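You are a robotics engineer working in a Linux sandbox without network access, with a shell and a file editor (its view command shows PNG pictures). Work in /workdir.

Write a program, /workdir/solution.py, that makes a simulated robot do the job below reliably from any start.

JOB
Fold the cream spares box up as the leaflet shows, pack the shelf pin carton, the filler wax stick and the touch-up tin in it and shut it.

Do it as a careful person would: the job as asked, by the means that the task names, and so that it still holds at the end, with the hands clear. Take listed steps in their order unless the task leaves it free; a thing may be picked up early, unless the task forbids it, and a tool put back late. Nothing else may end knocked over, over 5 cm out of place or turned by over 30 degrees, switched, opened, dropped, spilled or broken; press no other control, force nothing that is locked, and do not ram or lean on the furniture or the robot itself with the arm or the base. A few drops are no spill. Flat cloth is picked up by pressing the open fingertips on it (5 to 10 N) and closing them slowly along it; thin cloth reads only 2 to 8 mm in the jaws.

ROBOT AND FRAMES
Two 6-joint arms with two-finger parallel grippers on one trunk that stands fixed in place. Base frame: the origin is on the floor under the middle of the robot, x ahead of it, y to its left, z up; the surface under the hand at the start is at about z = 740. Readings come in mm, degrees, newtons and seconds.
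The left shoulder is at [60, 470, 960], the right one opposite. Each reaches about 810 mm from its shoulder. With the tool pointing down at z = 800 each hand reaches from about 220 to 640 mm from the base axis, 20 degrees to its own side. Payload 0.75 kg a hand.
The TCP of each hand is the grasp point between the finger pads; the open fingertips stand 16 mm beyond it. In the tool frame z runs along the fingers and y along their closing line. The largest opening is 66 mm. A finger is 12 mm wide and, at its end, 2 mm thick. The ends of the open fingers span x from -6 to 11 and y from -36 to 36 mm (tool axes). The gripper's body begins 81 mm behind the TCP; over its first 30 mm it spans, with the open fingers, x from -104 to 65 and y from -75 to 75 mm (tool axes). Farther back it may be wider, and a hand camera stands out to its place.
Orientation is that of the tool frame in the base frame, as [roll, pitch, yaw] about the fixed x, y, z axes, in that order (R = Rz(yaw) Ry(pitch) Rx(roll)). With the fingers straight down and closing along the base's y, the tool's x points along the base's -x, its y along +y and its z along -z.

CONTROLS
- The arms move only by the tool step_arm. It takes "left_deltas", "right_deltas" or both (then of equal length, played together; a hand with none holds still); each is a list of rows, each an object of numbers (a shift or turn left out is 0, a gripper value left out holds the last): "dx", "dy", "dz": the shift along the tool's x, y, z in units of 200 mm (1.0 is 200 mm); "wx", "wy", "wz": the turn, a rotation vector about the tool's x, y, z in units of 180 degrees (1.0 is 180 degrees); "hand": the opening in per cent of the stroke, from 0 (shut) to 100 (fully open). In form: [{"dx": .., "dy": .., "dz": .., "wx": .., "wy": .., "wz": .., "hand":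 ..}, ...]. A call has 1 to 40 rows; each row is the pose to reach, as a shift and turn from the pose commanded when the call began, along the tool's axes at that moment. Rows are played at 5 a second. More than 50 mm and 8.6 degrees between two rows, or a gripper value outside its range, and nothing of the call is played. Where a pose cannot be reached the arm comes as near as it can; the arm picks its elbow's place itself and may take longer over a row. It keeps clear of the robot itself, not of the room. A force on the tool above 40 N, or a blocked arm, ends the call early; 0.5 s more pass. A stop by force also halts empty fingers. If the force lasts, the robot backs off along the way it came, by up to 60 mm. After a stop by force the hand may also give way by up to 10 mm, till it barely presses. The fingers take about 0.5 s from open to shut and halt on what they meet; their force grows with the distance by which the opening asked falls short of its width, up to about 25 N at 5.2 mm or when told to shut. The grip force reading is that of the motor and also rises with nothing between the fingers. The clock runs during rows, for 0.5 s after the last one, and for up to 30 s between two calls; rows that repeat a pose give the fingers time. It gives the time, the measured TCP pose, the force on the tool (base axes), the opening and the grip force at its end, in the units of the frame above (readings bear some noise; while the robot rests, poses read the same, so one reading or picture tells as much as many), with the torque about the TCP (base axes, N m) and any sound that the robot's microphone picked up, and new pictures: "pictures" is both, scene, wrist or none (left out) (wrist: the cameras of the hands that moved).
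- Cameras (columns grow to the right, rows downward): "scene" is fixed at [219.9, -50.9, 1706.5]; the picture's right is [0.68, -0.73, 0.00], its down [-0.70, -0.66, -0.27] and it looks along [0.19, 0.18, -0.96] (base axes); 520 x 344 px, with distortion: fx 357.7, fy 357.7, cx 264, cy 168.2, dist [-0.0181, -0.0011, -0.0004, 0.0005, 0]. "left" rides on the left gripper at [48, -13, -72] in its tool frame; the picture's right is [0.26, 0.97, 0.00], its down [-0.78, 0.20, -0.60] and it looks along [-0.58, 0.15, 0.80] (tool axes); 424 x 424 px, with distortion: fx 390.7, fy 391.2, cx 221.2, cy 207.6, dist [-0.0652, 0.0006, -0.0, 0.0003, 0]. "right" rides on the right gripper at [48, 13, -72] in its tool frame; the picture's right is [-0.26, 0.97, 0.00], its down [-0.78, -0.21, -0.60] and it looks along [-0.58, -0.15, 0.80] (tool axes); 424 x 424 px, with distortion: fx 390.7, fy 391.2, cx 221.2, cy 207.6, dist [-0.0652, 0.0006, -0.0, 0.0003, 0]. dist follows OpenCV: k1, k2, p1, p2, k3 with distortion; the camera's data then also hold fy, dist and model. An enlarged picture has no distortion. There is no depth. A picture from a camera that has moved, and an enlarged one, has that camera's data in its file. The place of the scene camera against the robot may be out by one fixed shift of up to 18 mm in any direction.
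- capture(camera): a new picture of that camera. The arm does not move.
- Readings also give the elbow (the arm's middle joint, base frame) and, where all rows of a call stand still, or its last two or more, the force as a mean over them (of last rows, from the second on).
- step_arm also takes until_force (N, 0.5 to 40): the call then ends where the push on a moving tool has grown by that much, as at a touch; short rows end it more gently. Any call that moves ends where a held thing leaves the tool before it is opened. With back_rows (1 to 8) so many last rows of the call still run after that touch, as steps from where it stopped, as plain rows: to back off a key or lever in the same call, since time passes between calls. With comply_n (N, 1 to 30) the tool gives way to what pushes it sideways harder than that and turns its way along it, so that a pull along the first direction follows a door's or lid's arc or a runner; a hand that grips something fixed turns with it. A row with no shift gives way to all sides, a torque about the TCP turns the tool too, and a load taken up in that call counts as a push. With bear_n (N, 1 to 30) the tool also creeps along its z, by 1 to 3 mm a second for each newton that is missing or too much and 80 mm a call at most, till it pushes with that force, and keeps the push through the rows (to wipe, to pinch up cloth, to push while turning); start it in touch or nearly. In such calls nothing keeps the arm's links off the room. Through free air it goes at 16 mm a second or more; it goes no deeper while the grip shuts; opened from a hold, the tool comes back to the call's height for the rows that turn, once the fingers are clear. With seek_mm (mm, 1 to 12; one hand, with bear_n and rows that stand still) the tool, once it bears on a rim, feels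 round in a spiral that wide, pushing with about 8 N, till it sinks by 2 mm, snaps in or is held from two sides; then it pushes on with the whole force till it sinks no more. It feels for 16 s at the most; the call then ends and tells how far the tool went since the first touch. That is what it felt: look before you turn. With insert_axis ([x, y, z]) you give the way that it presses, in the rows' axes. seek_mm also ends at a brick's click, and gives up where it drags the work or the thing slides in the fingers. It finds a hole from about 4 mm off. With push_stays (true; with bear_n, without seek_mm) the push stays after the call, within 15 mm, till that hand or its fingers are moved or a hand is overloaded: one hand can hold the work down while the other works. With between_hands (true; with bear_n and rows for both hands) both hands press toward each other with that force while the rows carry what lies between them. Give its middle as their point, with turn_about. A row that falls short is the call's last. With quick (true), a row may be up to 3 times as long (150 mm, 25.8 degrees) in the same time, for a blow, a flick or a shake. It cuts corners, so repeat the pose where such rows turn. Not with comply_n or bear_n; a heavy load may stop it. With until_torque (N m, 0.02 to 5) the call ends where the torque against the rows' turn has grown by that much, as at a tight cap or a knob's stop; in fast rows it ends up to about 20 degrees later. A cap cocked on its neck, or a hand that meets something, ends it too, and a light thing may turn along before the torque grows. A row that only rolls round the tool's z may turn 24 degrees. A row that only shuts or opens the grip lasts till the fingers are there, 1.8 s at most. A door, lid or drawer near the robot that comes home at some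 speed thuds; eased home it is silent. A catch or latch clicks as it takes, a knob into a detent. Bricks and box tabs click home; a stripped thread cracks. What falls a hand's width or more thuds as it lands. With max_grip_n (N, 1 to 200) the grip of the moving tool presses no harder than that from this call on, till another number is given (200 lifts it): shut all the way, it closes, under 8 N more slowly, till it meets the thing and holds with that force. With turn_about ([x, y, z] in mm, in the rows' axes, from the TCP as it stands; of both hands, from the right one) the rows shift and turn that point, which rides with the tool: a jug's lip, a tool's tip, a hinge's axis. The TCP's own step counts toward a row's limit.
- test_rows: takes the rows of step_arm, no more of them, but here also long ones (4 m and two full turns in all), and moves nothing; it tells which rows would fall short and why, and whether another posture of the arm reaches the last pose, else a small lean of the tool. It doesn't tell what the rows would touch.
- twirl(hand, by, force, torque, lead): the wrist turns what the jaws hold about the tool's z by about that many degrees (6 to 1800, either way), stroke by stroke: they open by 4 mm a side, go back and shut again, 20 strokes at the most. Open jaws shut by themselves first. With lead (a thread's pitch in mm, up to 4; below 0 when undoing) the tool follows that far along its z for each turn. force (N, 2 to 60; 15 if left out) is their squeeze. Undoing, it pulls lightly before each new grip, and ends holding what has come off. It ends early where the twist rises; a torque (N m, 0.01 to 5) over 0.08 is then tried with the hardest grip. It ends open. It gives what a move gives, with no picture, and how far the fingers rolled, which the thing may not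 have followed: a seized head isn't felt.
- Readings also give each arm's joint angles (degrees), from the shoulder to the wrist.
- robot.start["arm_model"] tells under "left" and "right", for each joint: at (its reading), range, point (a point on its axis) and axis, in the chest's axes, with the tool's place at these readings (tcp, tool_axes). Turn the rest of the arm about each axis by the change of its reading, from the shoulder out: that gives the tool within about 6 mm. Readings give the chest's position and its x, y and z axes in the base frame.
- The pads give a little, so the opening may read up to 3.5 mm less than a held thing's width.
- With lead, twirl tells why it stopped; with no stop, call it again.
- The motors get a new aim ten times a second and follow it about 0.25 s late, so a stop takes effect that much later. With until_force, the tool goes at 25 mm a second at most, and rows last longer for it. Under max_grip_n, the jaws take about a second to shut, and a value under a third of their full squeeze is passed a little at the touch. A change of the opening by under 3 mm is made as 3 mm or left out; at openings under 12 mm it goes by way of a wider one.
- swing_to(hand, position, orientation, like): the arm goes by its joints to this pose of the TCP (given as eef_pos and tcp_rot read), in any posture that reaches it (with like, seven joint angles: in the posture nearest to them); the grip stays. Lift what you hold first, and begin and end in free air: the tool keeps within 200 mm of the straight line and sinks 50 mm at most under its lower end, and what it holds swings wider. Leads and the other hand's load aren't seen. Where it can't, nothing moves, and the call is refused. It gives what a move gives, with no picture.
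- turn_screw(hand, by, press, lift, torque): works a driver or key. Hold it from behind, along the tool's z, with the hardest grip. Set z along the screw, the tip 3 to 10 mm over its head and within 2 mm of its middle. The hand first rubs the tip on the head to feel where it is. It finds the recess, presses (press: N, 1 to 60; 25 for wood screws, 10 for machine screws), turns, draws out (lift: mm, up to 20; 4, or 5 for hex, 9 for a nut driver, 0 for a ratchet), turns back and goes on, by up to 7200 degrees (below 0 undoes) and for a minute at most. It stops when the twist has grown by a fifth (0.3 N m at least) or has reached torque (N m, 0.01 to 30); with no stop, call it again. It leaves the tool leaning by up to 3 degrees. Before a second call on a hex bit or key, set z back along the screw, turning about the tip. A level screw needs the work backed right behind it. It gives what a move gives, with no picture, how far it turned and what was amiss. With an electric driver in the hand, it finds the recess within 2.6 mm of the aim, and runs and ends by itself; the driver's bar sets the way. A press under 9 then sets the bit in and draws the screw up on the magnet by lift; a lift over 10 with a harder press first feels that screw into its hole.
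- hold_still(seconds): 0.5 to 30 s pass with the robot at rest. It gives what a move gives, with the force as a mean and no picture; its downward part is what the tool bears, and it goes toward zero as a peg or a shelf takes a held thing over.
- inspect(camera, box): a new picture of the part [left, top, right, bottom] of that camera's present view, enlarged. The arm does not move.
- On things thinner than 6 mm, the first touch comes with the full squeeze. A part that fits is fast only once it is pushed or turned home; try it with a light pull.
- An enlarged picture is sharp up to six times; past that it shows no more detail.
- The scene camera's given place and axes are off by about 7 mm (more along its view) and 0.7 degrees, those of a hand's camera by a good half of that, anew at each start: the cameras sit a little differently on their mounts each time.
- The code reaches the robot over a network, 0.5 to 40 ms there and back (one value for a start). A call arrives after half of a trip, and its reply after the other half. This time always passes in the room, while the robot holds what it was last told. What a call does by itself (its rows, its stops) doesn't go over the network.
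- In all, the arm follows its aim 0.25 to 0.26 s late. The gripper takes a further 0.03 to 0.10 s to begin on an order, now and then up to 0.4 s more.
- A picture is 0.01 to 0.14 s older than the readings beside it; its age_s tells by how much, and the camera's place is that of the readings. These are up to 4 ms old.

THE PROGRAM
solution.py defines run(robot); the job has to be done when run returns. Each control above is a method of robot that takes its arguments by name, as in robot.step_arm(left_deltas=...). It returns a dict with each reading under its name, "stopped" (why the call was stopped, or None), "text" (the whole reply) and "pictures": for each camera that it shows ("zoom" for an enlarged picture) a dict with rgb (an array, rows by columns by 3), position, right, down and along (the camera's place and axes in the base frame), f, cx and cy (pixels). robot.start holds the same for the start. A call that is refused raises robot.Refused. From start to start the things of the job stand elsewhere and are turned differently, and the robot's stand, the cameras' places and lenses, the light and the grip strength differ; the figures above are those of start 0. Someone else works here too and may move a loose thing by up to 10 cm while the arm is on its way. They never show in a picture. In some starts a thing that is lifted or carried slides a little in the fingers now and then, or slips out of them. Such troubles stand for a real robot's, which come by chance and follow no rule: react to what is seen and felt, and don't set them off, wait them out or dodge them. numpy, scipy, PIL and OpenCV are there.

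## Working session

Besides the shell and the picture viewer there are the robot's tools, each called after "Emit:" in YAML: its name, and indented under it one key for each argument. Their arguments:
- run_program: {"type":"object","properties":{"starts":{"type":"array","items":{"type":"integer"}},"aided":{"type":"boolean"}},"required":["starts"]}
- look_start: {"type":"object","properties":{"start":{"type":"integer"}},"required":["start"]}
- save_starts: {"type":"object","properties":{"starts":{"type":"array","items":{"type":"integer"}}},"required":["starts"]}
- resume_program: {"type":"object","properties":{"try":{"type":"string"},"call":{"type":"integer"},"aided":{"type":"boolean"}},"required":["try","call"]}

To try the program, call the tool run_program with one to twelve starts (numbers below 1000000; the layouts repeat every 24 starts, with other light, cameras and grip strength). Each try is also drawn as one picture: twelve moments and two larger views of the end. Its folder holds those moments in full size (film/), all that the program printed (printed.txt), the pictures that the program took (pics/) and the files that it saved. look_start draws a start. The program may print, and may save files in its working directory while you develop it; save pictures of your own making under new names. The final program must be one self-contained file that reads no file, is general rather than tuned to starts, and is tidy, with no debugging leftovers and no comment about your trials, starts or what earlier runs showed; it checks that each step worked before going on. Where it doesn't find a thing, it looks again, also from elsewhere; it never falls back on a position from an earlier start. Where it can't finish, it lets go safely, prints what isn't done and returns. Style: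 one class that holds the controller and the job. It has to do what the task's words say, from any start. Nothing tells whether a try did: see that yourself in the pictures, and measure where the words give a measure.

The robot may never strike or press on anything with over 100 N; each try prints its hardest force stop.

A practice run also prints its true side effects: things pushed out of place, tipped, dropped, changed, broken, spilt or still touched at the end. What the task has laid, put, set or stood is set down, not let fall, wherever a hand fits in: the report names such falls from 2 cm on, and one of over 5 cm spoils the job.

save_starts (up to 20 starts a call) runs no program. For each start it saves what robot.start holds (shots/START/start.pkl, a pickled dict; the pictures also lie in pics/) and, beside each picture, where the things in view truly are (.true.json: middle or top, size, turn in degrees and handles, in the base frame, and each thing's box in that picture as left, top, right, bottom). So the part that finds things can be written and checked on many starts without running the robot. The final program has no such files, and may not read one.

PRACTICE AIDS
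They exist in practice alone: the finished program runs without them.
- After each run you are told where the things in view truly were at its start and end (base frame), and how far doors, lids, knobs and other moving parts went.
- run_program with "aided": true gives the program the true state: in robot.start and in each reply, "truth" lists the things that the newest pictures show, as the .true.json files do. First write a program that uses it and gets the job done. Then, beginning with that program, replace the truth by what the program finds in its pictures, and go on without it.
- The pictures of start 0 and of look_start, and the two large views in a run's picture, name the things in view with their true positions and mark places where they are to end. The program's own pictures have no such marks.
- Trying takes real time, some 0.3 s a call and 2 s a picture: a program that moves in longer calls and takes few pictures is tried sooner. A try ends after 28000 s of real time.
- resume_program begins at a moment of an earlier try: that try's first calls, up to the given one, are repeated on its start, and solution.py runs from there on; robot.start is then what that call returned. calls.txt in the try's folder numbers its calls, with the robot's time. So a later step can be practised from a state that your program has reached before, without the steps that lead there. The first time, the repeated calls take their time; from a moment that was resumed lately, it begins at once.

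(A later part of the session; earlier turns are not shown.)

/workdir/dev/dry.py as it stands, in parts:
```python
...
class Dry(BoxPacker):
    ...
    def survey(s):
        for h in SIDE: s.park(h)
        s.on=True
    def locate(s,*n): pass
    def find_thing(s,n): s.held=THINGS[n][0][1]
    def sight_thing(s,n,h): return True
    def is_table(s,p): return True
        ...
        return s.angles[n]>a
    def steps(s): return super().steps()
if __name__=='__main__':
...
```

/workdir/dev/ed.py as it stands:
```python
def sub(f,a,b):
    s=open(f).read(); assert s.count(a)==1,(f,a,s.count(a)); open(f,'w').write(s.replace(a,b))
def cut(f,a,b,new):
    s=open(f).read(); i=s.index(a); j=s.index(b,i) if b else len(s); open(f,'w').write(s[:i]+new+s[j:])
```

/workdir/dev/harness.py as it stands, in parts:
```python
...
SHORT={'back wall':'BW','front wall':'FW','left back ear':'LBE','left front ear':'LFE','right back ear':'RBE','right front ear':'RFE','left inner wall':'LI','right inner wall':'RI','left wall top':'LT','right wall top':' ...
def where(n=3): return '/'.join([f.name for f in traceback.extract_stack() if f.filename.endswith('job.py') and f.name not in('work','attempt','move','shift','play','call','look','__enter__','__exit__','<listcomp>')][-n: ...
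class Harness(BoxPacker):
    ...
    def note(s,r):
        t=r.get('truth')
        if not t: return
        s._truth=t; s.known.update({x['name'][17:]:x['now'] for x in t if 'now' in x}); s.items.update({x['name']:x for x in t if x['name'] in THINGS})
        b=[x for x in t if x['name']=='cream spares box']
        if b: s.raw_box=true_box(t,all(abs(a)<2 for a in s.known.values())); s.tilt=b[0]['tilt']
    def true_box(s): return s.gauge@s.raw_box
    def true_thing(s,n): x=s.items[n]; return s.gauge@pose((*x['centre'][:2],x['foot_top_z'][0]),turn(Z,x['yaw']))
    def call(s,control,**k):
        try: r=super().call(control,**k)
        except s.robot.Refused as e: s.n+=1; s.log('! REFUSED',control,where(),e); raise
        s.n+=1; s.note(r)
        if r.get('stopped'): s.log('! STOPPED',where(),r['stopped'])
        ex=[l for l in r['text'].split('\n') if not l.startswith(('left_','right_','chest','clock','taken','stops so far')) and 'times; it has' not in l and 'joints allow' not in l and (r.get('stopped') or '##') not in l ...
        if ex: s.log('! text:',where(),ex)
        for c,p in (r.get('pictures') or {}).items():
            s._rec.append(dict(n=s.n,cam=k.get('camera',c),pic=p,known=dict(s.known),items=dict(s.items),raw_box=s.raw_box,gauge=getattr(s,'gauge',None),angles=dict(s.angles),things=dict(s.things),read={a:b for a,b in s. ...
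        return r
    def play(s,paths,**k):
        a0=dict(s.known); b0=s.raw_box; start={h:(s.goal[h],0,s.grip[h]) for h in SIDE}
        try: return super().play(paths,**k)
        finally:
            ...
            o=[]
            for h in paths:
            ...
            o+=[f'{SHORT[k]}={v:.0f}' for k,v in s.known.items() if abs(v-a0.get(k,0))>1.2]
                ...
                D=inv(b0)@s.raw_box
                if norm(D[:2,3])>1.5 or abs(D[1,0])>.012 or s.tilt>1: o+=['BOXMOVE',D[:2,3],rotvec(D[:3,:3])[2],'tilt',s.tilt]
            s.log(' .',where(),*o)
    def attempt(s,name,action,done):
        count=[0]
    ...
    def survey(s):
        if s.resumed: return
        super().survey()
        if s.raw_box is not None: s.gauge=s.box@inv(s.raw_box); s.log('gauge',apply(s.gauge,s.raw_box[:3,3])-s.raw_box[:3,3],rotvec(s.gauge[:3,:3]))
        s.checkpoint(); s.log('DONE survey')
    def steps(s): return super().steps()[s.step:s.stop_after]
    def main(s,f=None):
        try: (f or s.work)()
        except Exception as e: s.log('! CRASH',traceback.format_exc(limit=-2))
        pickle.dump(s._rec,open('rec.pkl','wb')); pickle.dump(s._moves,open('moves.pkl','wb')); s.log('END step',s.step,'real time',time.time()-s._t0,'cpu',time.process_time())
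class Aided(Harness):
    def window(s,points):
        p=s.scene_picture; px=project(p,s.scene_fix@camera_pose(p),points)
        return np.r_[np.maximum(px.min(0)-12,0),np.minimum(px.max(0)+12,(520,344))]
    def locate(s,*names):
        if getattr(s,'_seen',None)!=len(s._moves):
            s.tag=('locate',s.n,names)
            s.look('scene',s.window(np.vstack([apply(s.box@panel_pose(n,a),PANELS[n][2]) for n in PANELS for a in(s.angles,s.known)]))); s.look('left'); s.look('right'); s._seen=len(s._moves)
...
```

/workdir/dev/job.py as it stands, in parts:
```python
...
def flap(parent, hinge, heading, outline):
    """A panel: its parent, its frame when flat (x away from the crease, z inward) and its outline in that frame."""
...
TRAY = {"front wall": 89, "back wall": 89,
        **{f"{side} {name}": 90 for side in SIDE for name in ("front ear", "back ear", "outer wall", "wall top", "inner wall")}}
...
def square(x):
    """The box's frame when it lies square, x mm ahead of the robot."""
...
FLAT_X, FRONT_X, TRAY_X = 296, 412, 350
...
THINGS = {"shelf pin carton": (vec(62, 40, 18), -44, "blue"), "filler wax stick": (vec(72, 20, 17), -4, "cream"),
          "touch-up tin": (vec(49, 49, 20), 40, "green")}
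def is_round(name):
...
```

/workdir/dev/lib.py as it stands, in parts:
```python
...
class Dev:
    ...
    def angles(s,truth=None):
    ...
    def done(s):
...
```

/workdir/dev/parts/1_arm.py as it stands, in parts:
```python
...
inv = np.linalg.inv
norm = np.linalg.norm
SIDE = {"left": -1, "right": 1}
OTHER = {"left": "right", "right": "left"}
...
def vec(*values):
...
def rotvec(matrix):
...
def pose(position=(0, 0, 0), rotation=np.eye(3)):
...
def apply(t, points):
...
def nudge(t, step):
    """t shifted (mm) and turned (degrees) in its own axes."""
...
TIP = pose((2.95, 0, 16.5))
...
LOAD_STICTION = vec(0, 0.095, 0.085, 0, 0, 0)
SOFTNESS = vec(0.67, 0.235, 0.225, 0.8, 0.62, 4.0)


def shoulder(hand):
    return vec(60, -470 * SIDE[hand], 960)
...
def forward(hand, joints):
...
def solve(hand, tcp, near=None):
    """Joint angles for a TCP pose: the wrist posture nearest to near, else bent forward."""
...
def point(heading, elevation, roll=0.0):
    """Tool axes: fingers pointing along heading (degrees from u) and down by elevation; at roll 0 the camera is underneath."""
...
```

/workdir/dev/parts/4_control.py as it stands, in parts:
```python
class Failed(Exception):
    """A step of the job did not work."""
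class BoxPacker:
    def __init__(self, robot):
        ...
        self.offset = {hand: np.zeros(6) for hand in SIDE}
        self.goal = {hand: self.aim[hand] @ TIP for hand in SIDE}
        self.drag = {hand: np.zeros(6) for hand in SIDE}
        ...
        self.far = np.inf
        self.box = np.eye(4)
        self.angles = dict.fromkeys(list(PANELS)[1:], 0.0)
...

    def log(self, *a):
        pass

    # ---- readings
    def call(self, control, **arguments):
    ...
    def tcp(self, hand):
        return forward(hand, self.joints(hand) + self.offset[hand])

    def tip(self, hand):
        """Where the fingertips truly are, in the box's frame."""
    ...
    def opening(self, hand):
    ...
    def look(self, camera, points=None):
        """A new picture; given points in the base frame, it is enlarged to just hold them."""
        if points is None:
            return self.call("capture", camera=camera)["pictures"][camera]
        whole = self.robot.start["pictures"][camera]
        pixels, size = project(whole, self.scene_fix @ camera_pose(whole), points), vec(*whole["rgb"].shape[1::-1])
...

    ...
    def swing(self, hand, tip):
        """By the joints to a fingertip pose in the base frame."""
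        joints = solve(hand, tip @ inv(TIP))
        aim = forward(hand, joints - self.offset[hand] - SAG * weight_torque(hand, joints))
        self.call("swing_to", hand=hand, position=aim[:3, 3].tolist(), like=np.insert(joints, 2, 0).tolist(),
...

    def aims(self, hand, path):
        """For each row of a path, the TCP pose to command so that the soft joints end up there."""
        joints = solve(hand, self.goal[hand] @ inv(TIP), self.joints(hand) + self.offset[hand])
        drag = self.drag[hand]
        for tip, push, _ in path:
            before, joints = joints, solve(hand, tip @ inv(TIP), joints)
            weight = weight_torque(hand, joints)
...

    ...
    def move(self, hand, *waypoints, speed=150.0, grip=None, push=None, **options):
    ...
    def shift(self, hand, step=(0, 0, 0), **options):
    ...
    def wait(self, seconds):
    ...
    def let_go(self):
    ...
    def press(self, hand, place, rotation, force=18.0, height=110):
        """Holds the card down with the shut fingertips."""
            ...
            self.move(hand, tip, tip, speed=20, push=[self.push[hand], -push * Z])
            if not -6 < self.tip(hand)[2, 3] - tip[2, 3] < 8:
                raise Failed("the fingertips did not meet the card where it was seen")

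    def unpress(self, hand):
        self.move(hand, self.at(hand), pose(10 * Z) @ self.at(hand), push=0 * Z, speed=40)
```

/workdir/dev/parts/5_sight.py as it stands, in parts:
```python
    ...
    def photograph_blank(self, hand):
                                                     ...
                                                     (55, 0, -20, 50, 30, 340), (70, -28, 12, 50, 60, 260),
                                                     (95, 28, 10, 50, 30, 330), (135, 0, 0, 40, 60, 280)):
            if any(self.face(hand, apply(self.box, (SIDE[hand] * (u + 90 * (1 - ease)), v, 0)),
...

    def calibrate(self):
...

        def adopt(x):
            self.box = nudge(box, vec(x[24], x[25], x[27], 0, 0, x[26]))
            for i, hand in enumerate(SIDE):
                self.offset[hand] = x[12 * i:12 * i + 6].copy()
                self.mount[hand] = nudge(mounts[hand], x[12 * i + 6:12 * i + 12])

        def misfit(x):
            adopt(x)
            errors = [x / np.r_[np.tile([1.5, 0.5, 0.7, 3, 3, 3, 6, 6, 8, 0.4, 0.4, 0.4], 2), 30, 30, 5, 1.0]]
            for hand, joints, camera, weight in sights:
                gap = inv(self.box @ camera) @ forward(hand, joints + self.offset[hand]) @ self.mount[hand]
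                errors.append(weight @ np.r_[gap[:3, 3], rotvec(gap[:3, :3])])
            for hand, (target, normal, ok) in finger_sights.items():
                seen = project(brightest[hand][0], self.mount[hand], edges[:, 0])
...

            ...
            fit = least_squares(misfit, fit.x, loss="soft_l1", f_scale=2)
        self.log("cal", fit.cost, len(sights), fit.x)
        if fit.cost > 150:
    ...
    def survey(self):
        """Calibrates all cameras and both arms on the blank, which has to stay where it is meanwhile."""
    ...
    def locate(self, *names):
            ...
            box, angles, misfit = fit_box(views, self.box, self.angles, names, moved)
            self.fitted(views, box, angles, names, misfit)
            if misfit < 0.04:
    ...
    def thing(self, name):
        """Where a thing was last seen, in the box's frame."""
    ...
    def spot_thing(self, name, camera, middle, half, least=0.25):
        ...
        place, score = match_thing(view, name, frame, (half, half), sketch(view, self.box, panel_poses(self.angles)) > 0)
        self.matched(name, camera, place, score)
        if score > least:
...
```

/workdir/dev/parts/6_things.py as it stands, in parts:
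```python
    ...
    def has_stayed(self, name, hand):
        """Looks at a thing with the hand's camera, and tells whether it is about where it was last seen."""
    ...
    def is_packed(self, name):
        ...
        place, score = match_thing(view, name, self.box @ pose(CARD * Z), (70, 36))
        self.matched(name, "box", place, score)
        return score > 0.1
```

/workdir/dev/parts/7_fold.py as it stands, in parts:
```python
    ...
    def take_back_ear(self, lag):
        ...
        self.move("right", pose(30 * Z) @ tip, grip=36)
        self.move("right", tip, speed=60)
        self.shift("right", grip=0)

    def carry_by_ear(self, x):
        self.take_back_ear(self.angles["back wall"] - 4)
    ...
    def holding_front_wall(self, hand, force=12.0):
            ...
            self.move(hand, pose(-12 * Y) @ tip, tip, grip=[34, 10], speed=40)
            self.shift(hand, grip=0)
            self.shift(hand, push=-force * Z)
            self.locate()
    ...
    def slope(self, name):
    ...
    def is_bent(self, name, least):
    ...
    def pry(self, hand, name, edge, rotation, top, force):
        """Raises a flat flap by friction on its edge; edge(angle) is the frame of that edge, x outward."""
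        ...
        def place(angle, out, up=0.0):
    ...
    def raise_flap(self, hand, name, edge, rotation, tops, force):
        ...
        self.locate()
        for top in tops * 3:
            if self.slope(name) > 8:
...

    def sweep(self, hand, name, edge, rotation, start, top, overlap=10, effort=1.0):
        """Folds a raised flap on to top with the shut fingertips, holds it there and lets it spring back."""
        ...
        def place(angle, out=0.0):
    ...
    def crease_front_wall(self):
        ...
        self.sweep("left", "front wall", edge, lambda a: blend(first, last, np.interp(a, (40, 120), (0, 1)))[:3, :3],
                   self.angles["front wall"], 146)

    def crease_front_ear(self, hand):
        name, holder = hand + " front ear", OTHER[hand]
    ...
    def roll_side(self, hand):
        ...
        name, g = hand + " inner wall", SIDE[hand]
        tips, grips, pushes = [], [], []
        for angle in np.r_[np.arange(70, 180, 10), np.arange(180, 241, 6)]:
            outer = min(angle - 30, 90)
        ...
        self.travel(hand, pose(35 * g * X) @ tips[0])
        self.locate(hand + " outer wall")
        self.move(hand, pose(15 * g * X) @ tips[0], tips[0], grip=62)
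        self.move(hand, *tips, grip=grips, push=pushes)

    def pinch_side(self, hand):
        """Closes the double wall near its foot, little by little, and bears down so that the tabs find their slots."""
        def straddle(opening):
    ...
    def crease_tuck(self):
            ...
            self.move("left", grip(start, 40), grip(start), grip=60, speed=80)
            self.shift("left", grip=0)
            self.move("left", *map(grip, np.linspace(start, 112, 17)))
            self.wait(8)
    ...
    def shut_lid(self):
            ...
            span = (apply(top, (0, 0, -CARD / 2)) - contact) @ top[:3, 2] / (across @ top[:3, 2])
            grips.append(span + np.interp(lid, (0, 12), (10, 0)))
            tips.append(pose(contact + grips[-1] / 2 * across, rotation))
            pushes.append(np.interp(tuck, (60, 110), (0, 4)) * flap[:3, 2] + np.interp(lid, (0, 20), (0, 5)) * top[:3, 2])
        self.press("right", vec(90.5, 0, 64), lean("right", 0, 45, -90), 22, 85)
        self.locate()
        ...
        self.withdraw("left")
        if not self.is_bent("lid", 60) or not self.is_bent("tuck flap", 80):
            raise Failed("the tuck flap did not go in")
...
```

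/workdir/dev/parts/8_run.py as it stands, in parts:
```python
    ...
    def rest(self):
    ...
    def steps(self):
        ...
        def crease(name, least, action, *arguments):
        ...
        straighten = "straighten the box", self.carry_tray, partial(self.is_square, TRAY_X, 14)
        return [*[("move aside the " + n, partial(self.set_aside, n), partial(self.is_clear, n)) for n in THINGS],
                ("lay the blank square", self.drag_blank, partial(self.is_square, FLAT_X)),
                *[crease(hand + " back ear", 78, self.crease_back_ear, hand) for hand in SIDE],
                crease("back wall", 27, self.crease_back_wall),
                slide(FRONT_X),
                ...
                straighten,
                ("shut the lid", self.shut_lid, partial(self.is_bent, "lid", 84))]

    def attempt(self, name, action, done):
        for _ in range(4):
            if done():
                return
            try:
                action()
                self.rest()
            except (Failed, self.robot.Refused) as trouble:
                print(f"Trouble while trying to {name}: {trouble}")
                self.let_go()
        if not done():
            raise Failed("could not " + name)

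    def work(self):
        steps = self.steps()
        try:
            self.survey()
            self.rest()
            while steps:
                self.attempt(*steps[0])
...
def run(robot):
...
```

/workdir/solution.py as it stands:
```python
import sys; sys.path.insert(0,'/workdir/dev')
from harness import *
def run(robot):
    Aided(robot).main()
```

```bash
cd /workdir/dev && python3 - <<'E'
from ed import *
F='parts/4_control.py'
sub(F,'''        self.goal = {hand''','''        self.tilt = {hand: np.eye(4) for hand in SIDE}
        self.goal = {hand''')
sub(F,'''        return forward(hand, self.joints(hand) + self.offset[hand])
''','''        return self.tilt[hand] @ forward(hand, self.joints(hand) + self.offset[hand])

    def joints_for(self, hand, tip, near=None):
        return solve(hand, inv(self.tilt[hand]) @ tip @ inv(TIP), near)
''')
sub(F,'''        joints = solve(hand, tip @ inv(TIP))
        aim =''','''        joints = self.joints_for(hand, tip)
        aim =''')
sub(F,'solve(hand, self.goal[hand] @ inv(TIP), self.joints','self.joints_for(hand, self.goal[hand], self.joints')
sub(F,'joints, solve(hand, tip @ inv(TIP), joints)','joints, self.joints_for(hand, tip, joints)')
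sub(F,'''        if points is None:
            return self.call("capture"''','''        if points is None:
            self.wait(0.5)
            return self.call("capture"''')
sub(F,'''    def log(self, *a):
        pass
''','''    def log(self, *a):  # DEV
        pass  # DEV
    fitted = matched = log  # DEV
''')
F='parts/5_sight.py'
cut(F,'        def adopt(x)','                errors.append(weight','''        def adopt(x):
            self.box = nudge(box, vec(*x[:3], 0, 0, x[3]))
            for hand, own in zip(SIDE, np.split(x[4:], 2)):
                self.offset[hand] = own[:6].copy()
                self.mount[hand] = nudge(mounts[hand], own[6:12])
                self.tilt[hand] = nudge(pose(shoulder(hand)), vec(0, 0, 0, *own[12:], 0)) @ pose(-shoulder(hand))

        def misfit(x):
            adopt(x)
            errors = [x / np.r_[30, 30, 1, 5, ARM_ERRORS, ARM_ERRORS]]
            for hand, joints, camera, weight in sights:
                gap = inv(self.box @ camera) @ self.tilt[hand] @ forward(hand, joints + self.offset[hand]) @ self.mount[hand]
''')
sub(F,'''(95, 28, 10, 50, 30, 330), (135, 0, 0, 40, 60, 280)):''','''(95, 28, 10, 50, 30, 330), (135, 0, 0, 40, 60, 280),
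                                                     (110, -20, 15, 110, 0, 230), (30, 0, 20, 130, 20, 220)):''')
for k in('self.log("cal", fit.cost, len(sights), fit.x)','self.fitted(views, box, angles, names, misfit)','self.matched(name, camera, place, score)'): sub(F,k,k+'  # DEV')
sub('parts/6_things.py','self.matched(name, "box", place, score)','self.matched(name, "box", place, score)  # DEV')
sub('parts/1_arm.py','''0.62, 4.0)
''','''0.62, 4.0)
# How far off these may be: the joints' readings, the hand camera's place and turn, the tilt of the arm's foot.
ARM_ERRORS = vec(1.5, 0.5, 0.7, 3, 3, 3, 6, 6, 8, 0.4, 0.4, 0.4, 0.4, 0.4)
''')
F='parts/7_fold.py'
sub(F,'''        self.move("right", tip, speed=60)
        self.shift("right", grip=0)
''','''        self.move("right", tip, speed=60)
        self.pinch("right", "right back ear")
        self.angles["right back ear"] = 90
''')
sub(F,'''            self.shift(hand, grip=0)
            self.shift(hand, push=-force * Z)''','''            self.pinch(hand, "front wall")
            self.shift(hand, push=-force * Z)''')
sub(F,'''            self.shift("left", grip=0)
''','''            self.pinch("left", "tuck flap")
''')
sub('parts/4_control.py','''    def unpress(''','''    def pinch(self, hand, name):
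        self.shift(hand, grip=0, max_grip_n=200)
        if not 0.5 < self.opening(hand) < 8:
            raise Failed(f"the fingers missed the {name}")

    def unpress(''')
cut(F,'        for top in tops * 3:','    def sweep','''        for top in tops * 3 if self.slope(name) < 15 else []:
            self.pry(hand, name, edge, rotation, top, force)
            self.locate(name)
            if self.slope(name) > 8:
                return
        if self.slope(name) <= 8:
            raise Failed(f"the {name} would not lift")

''')
sub(F,'''                   self.angles["front wall"], 146)
''','''                   self.angles["front wall"], 146)
        self.angles.update({hand + " front ear": -11 for hand in SIDE})
''')
sub(F,'''        self.locate(hand + " outer wall")
        self.move(hand, pose(15''','''        self.locate(hand + " outer wall", name)
        self.move(hand, pose(15''')
sub(F,'''        self.move(hand, *tips, grip=grips, push=pushes)

    def pinch_side''','''        self.move(hand, *tips, grip=grips, push=pushes)
        self.angles.update({crease: angle for crease, angle in TRAY.items() if not crease.startswith(OTHER[hand])})

    def pinch_side''')
sub(F,'''        tips, grips, pushes = [], [], []
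        for lid, tuck in [(0, a) for a in range(55, 105, 8)] + [(a, 114) for a in range(4, 77, 4)]:''','''        tips, grips, pushes, start = [], [], [], np.clip(self.angles["lid"], 0, 44)
        for lid, tuck in [(start, a) for a in range(55, 105, 8)] + [(a, 114) for a in np.linspace(start + 4, 76, 19)]:''')
sub(F,'span + np.interp(lid, (0, 12)','span + np.interp(lid - start, (0, 12)')
sub(F,'''* flap[:3, 2] + np.interp(lid, (0, 20), (0, 5)) * top[:3, 2])''','''* flap[:3, 2]
                          + np.interp(lid - start, (0, 20), (0, 5)) * top[:3, 2])''')
cut(F,'        if not self.is_bent("lid", 60)',None,'''        self.angles.update({"lid": 80, "tuck flap": 95})
        if not self.is_shut(60):
            raise Failed("the lid's flaps did not go in")
        self.press("left", vec(-20, -35, 63), point(90, 80, 90), 12)
        self.wait(10)

    def is_shut(self, least=84):
        flaps = "tuck flap", "left lid wing", "right lid wing"
        self.locate("lid", *flaps)
        return self.angles["lid"] > least and all(self.angles[name] > 75 for name in flaps)

''')
F='parts/4_control.py'
sub(F,'if not -6 < self.tip(hand)[2, 3] - tip[2, 3] < 8:','if not -6 < self.tip(hand)[2, 3] - tip[2, 3] < 8 + force - push:')
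F='parts/8_run.py'
sub(F,'''        return [*[("move aside''','''        return [("find the blank", self.survey, self.is_surveyed),
                *[("move aside''')
sub(F,'crease("back wall", 27','crease("back wall", 38')
sub(F,'partial(self.is_bent, "lid", 84)','self.is_shut')
cut(F,'    def attempt','            while steps','''    def attempt(self, name, action, done):
        for _ in range(5):
            try:
                if done():
                    return
                action()
                self.rest()
            except (Failed, self.robot.Refused) as trouble:
                print(f"Trouble while trying to {name}: {trouble}")
                self.let_go()
        if not done():
            raise Failed("could not " + name)

    def work(self):
        steps = self.steps()
        try:
''')
sub('parts/4_control.py','self.box = np.eye(4)','self.box = square(FLAT_X)')
F='harness.py'
sub(F,"offset=dict(s.offset),","offset=dict(s.offset),tilt=dict(s.tilt),tint=dict(s.tint),")
s=open(F).read().replace("s.tilt=b[0]","s.btilt=b[0]").replace("or s.tilt>1","or s.btilt>1").replace("'tilt',s.tilt]","'tilt',s.btilt]"); open(F,'w').write(s)
cut(F,"        if s.resumed: return","    def steps","""        super().survey()
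        if s.raw_box is not None: s.gauge=s.box@inv(s.raw_box); s.log('gauge',apply(s.gauge,s.raw_box[:3,3])-s.raw_box[:3,3],rotvec(s.gauge[:3,:3]))
    def locate(s,*names): s.tag=('locate',s.n,names); super().locate(*names); s.tag=None
    def spot_thing(s,name,*a):
        s.tag=('spot',s.n,name); r=super().spot_thing(name,*a); s.tag=None; return r
    def fitted(s,views,box,a,names,misfit):
        if s.raw_box is None: D=inv(s.box)@box; return s.log('  V',where(2),f'mis={misfit:.3f}','moved',D[:2,3],rotvec(D[:3,:3])[2],*[f"{SHORT[n]}={a[n]:.0f}" for n in a if n in names or abs(a[n]-s.angles[n])>2])
        D=inv(s.true_box())@box; e=np.r_[D[:2,3],rotvec(D[:3,:3])[2]]; K=s.known
        bad=[n for n in a if abs(a[n]-K[n])>(7 if n in names or n in('lid','front wall','back wall') else 22)]
        s.log('? V' if bad or abs(e[:2]).max()>2.5 or abs(e[2])>1 or misfit>.025 else '  V',where(2),f'mis={misfit:.3f}',e,*[f"{SHORT[n]}={a[n]:.0f}/{K[n]:.0f}" for n in a if n in names or n in bad])
    def matched(s,name,camera,place,score):
        if name not in s.items: return s.log('  T',name,camera,score,place[:2,3])
        D=inv(s.true_thing(name))@place; e=np.r_[D[:2,3],0 if is_round(name) else (rotvec(D[:3,:3])[2]+90)%180-90]; hit=score>(.1 if camera=='box' else .25)
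        s.log('? T' if hit and abs(e).max()>6 or not hit and (camera!='box' or abs(e).max()<50) else '  T',name,camera,score,e)
""")
cut(F,"class Aided",None,"")
open('../solution.py','w').write("import sys; sys.path.insert(0,'/workdir/dev')\nfrom harness import *\ndef run(robot):\n    Harness(robot).main()\n")
F='dry.py'
sub(F,"        s.on=True","        s.on=True; s.tint['scene']=1")
cut(F,"    def sight_thing","    def pry","""    def has_stayed(s,n,h): s.held=THINGS[n][0][1]; return True
    def free_spots(s,p): return p
    def pinch(s,h,n): s.shift(h,grip=0)
    def is_packed(s,n): return norm(s.thing(n)[:2,3])<80
    def is_shut(s,a=84): return s.angles['lid']>70
    def carry(s,n,h,a,o,e): s.plans=getattr(s,'plans',[])+[f"{n.split()[-1]}>{(s.box@e)[:2,3].round().astype(int).tolist() if abs(e[0,3])>99 else h[0]}"]; super().carry(n,h,a,o,e)
""")
E
./build.sh && python3 dry.py '[18,5]' 'transfer' 3 | cut -c1-200 | head; grep -hE "take_back_ear r|holding_front_wall [lr]|crease_tuck l" ../runs/052_start{1,5,9,14,20}/log.txt | grep -oE "(take_back_ear|holding_front_wall|crease_tuck) [lr] .* w [0-9]\.[0-9]" | awk '{print $1,$NF}' | sort | uniq -c | tr '\n' ';'
```

```text
18 carton>[330, 340] stick>[490, 340] tin>[330, -340] carton>l stick>l tin>r 
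5 carton>l stick>l tin>r 
      3 crease_tuck 1.8;     11 crease_tuck 1.9;      1 crease_tuck 2.3;      9 holding_front_wall 1.8;     35 holding_front_wall 1.9;      4 holding_front_wall 2.3;      1 holding_front_wall 9.1;      1 holding_front_wall 9.3;      1 holding_front_wall 9.5;      3 holding_front_wall 9.6;      2 holding_front_wall 9.8;      3 holding_front_wall 9.9;      3 take_back_ear 1.8;     16 take_back_ear 1.9;      1 take_back_ear 2.3;
```

```bash
cd /workdir && ls dev dev/parts && wc -l dev/parts/* && cat solution.py
```

```text
dev:
__pycache__
build.sh
cl.py
clear.py
data.py
dry.py
ed.py
g.sh
harness.py
job.py
l.sh
lib.py
mont.py
mv.py
old
opt.py
parts
show.py
starts.py
t_cal.py
t_cal2.py
t_things.py
t_things2.py
v1.py
v2.py
v3.py
v4.py

dev/parts:
1_arm.py
2_box.py
3_pictures.py
4_control.py
5_sight.py
6_things.py
7_fold.py
8_run.py
  196 dev/parts/1_arm.py
  156 dev/parts/2_box.py
  257 dev/parts/3_pictures.py
  214 dev/parts/4_control.py
  174 dev/parts/5_sight.py
  127 dev/parts/6_things.py
  331 dev/parts/7_fold.py
   59 dev/parts/8_run.py
 1514 total
import sys; sys.path.insert(0,'/workdir/dev')
from harness import *
def run(robot):
    Harness(robot).main()
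```

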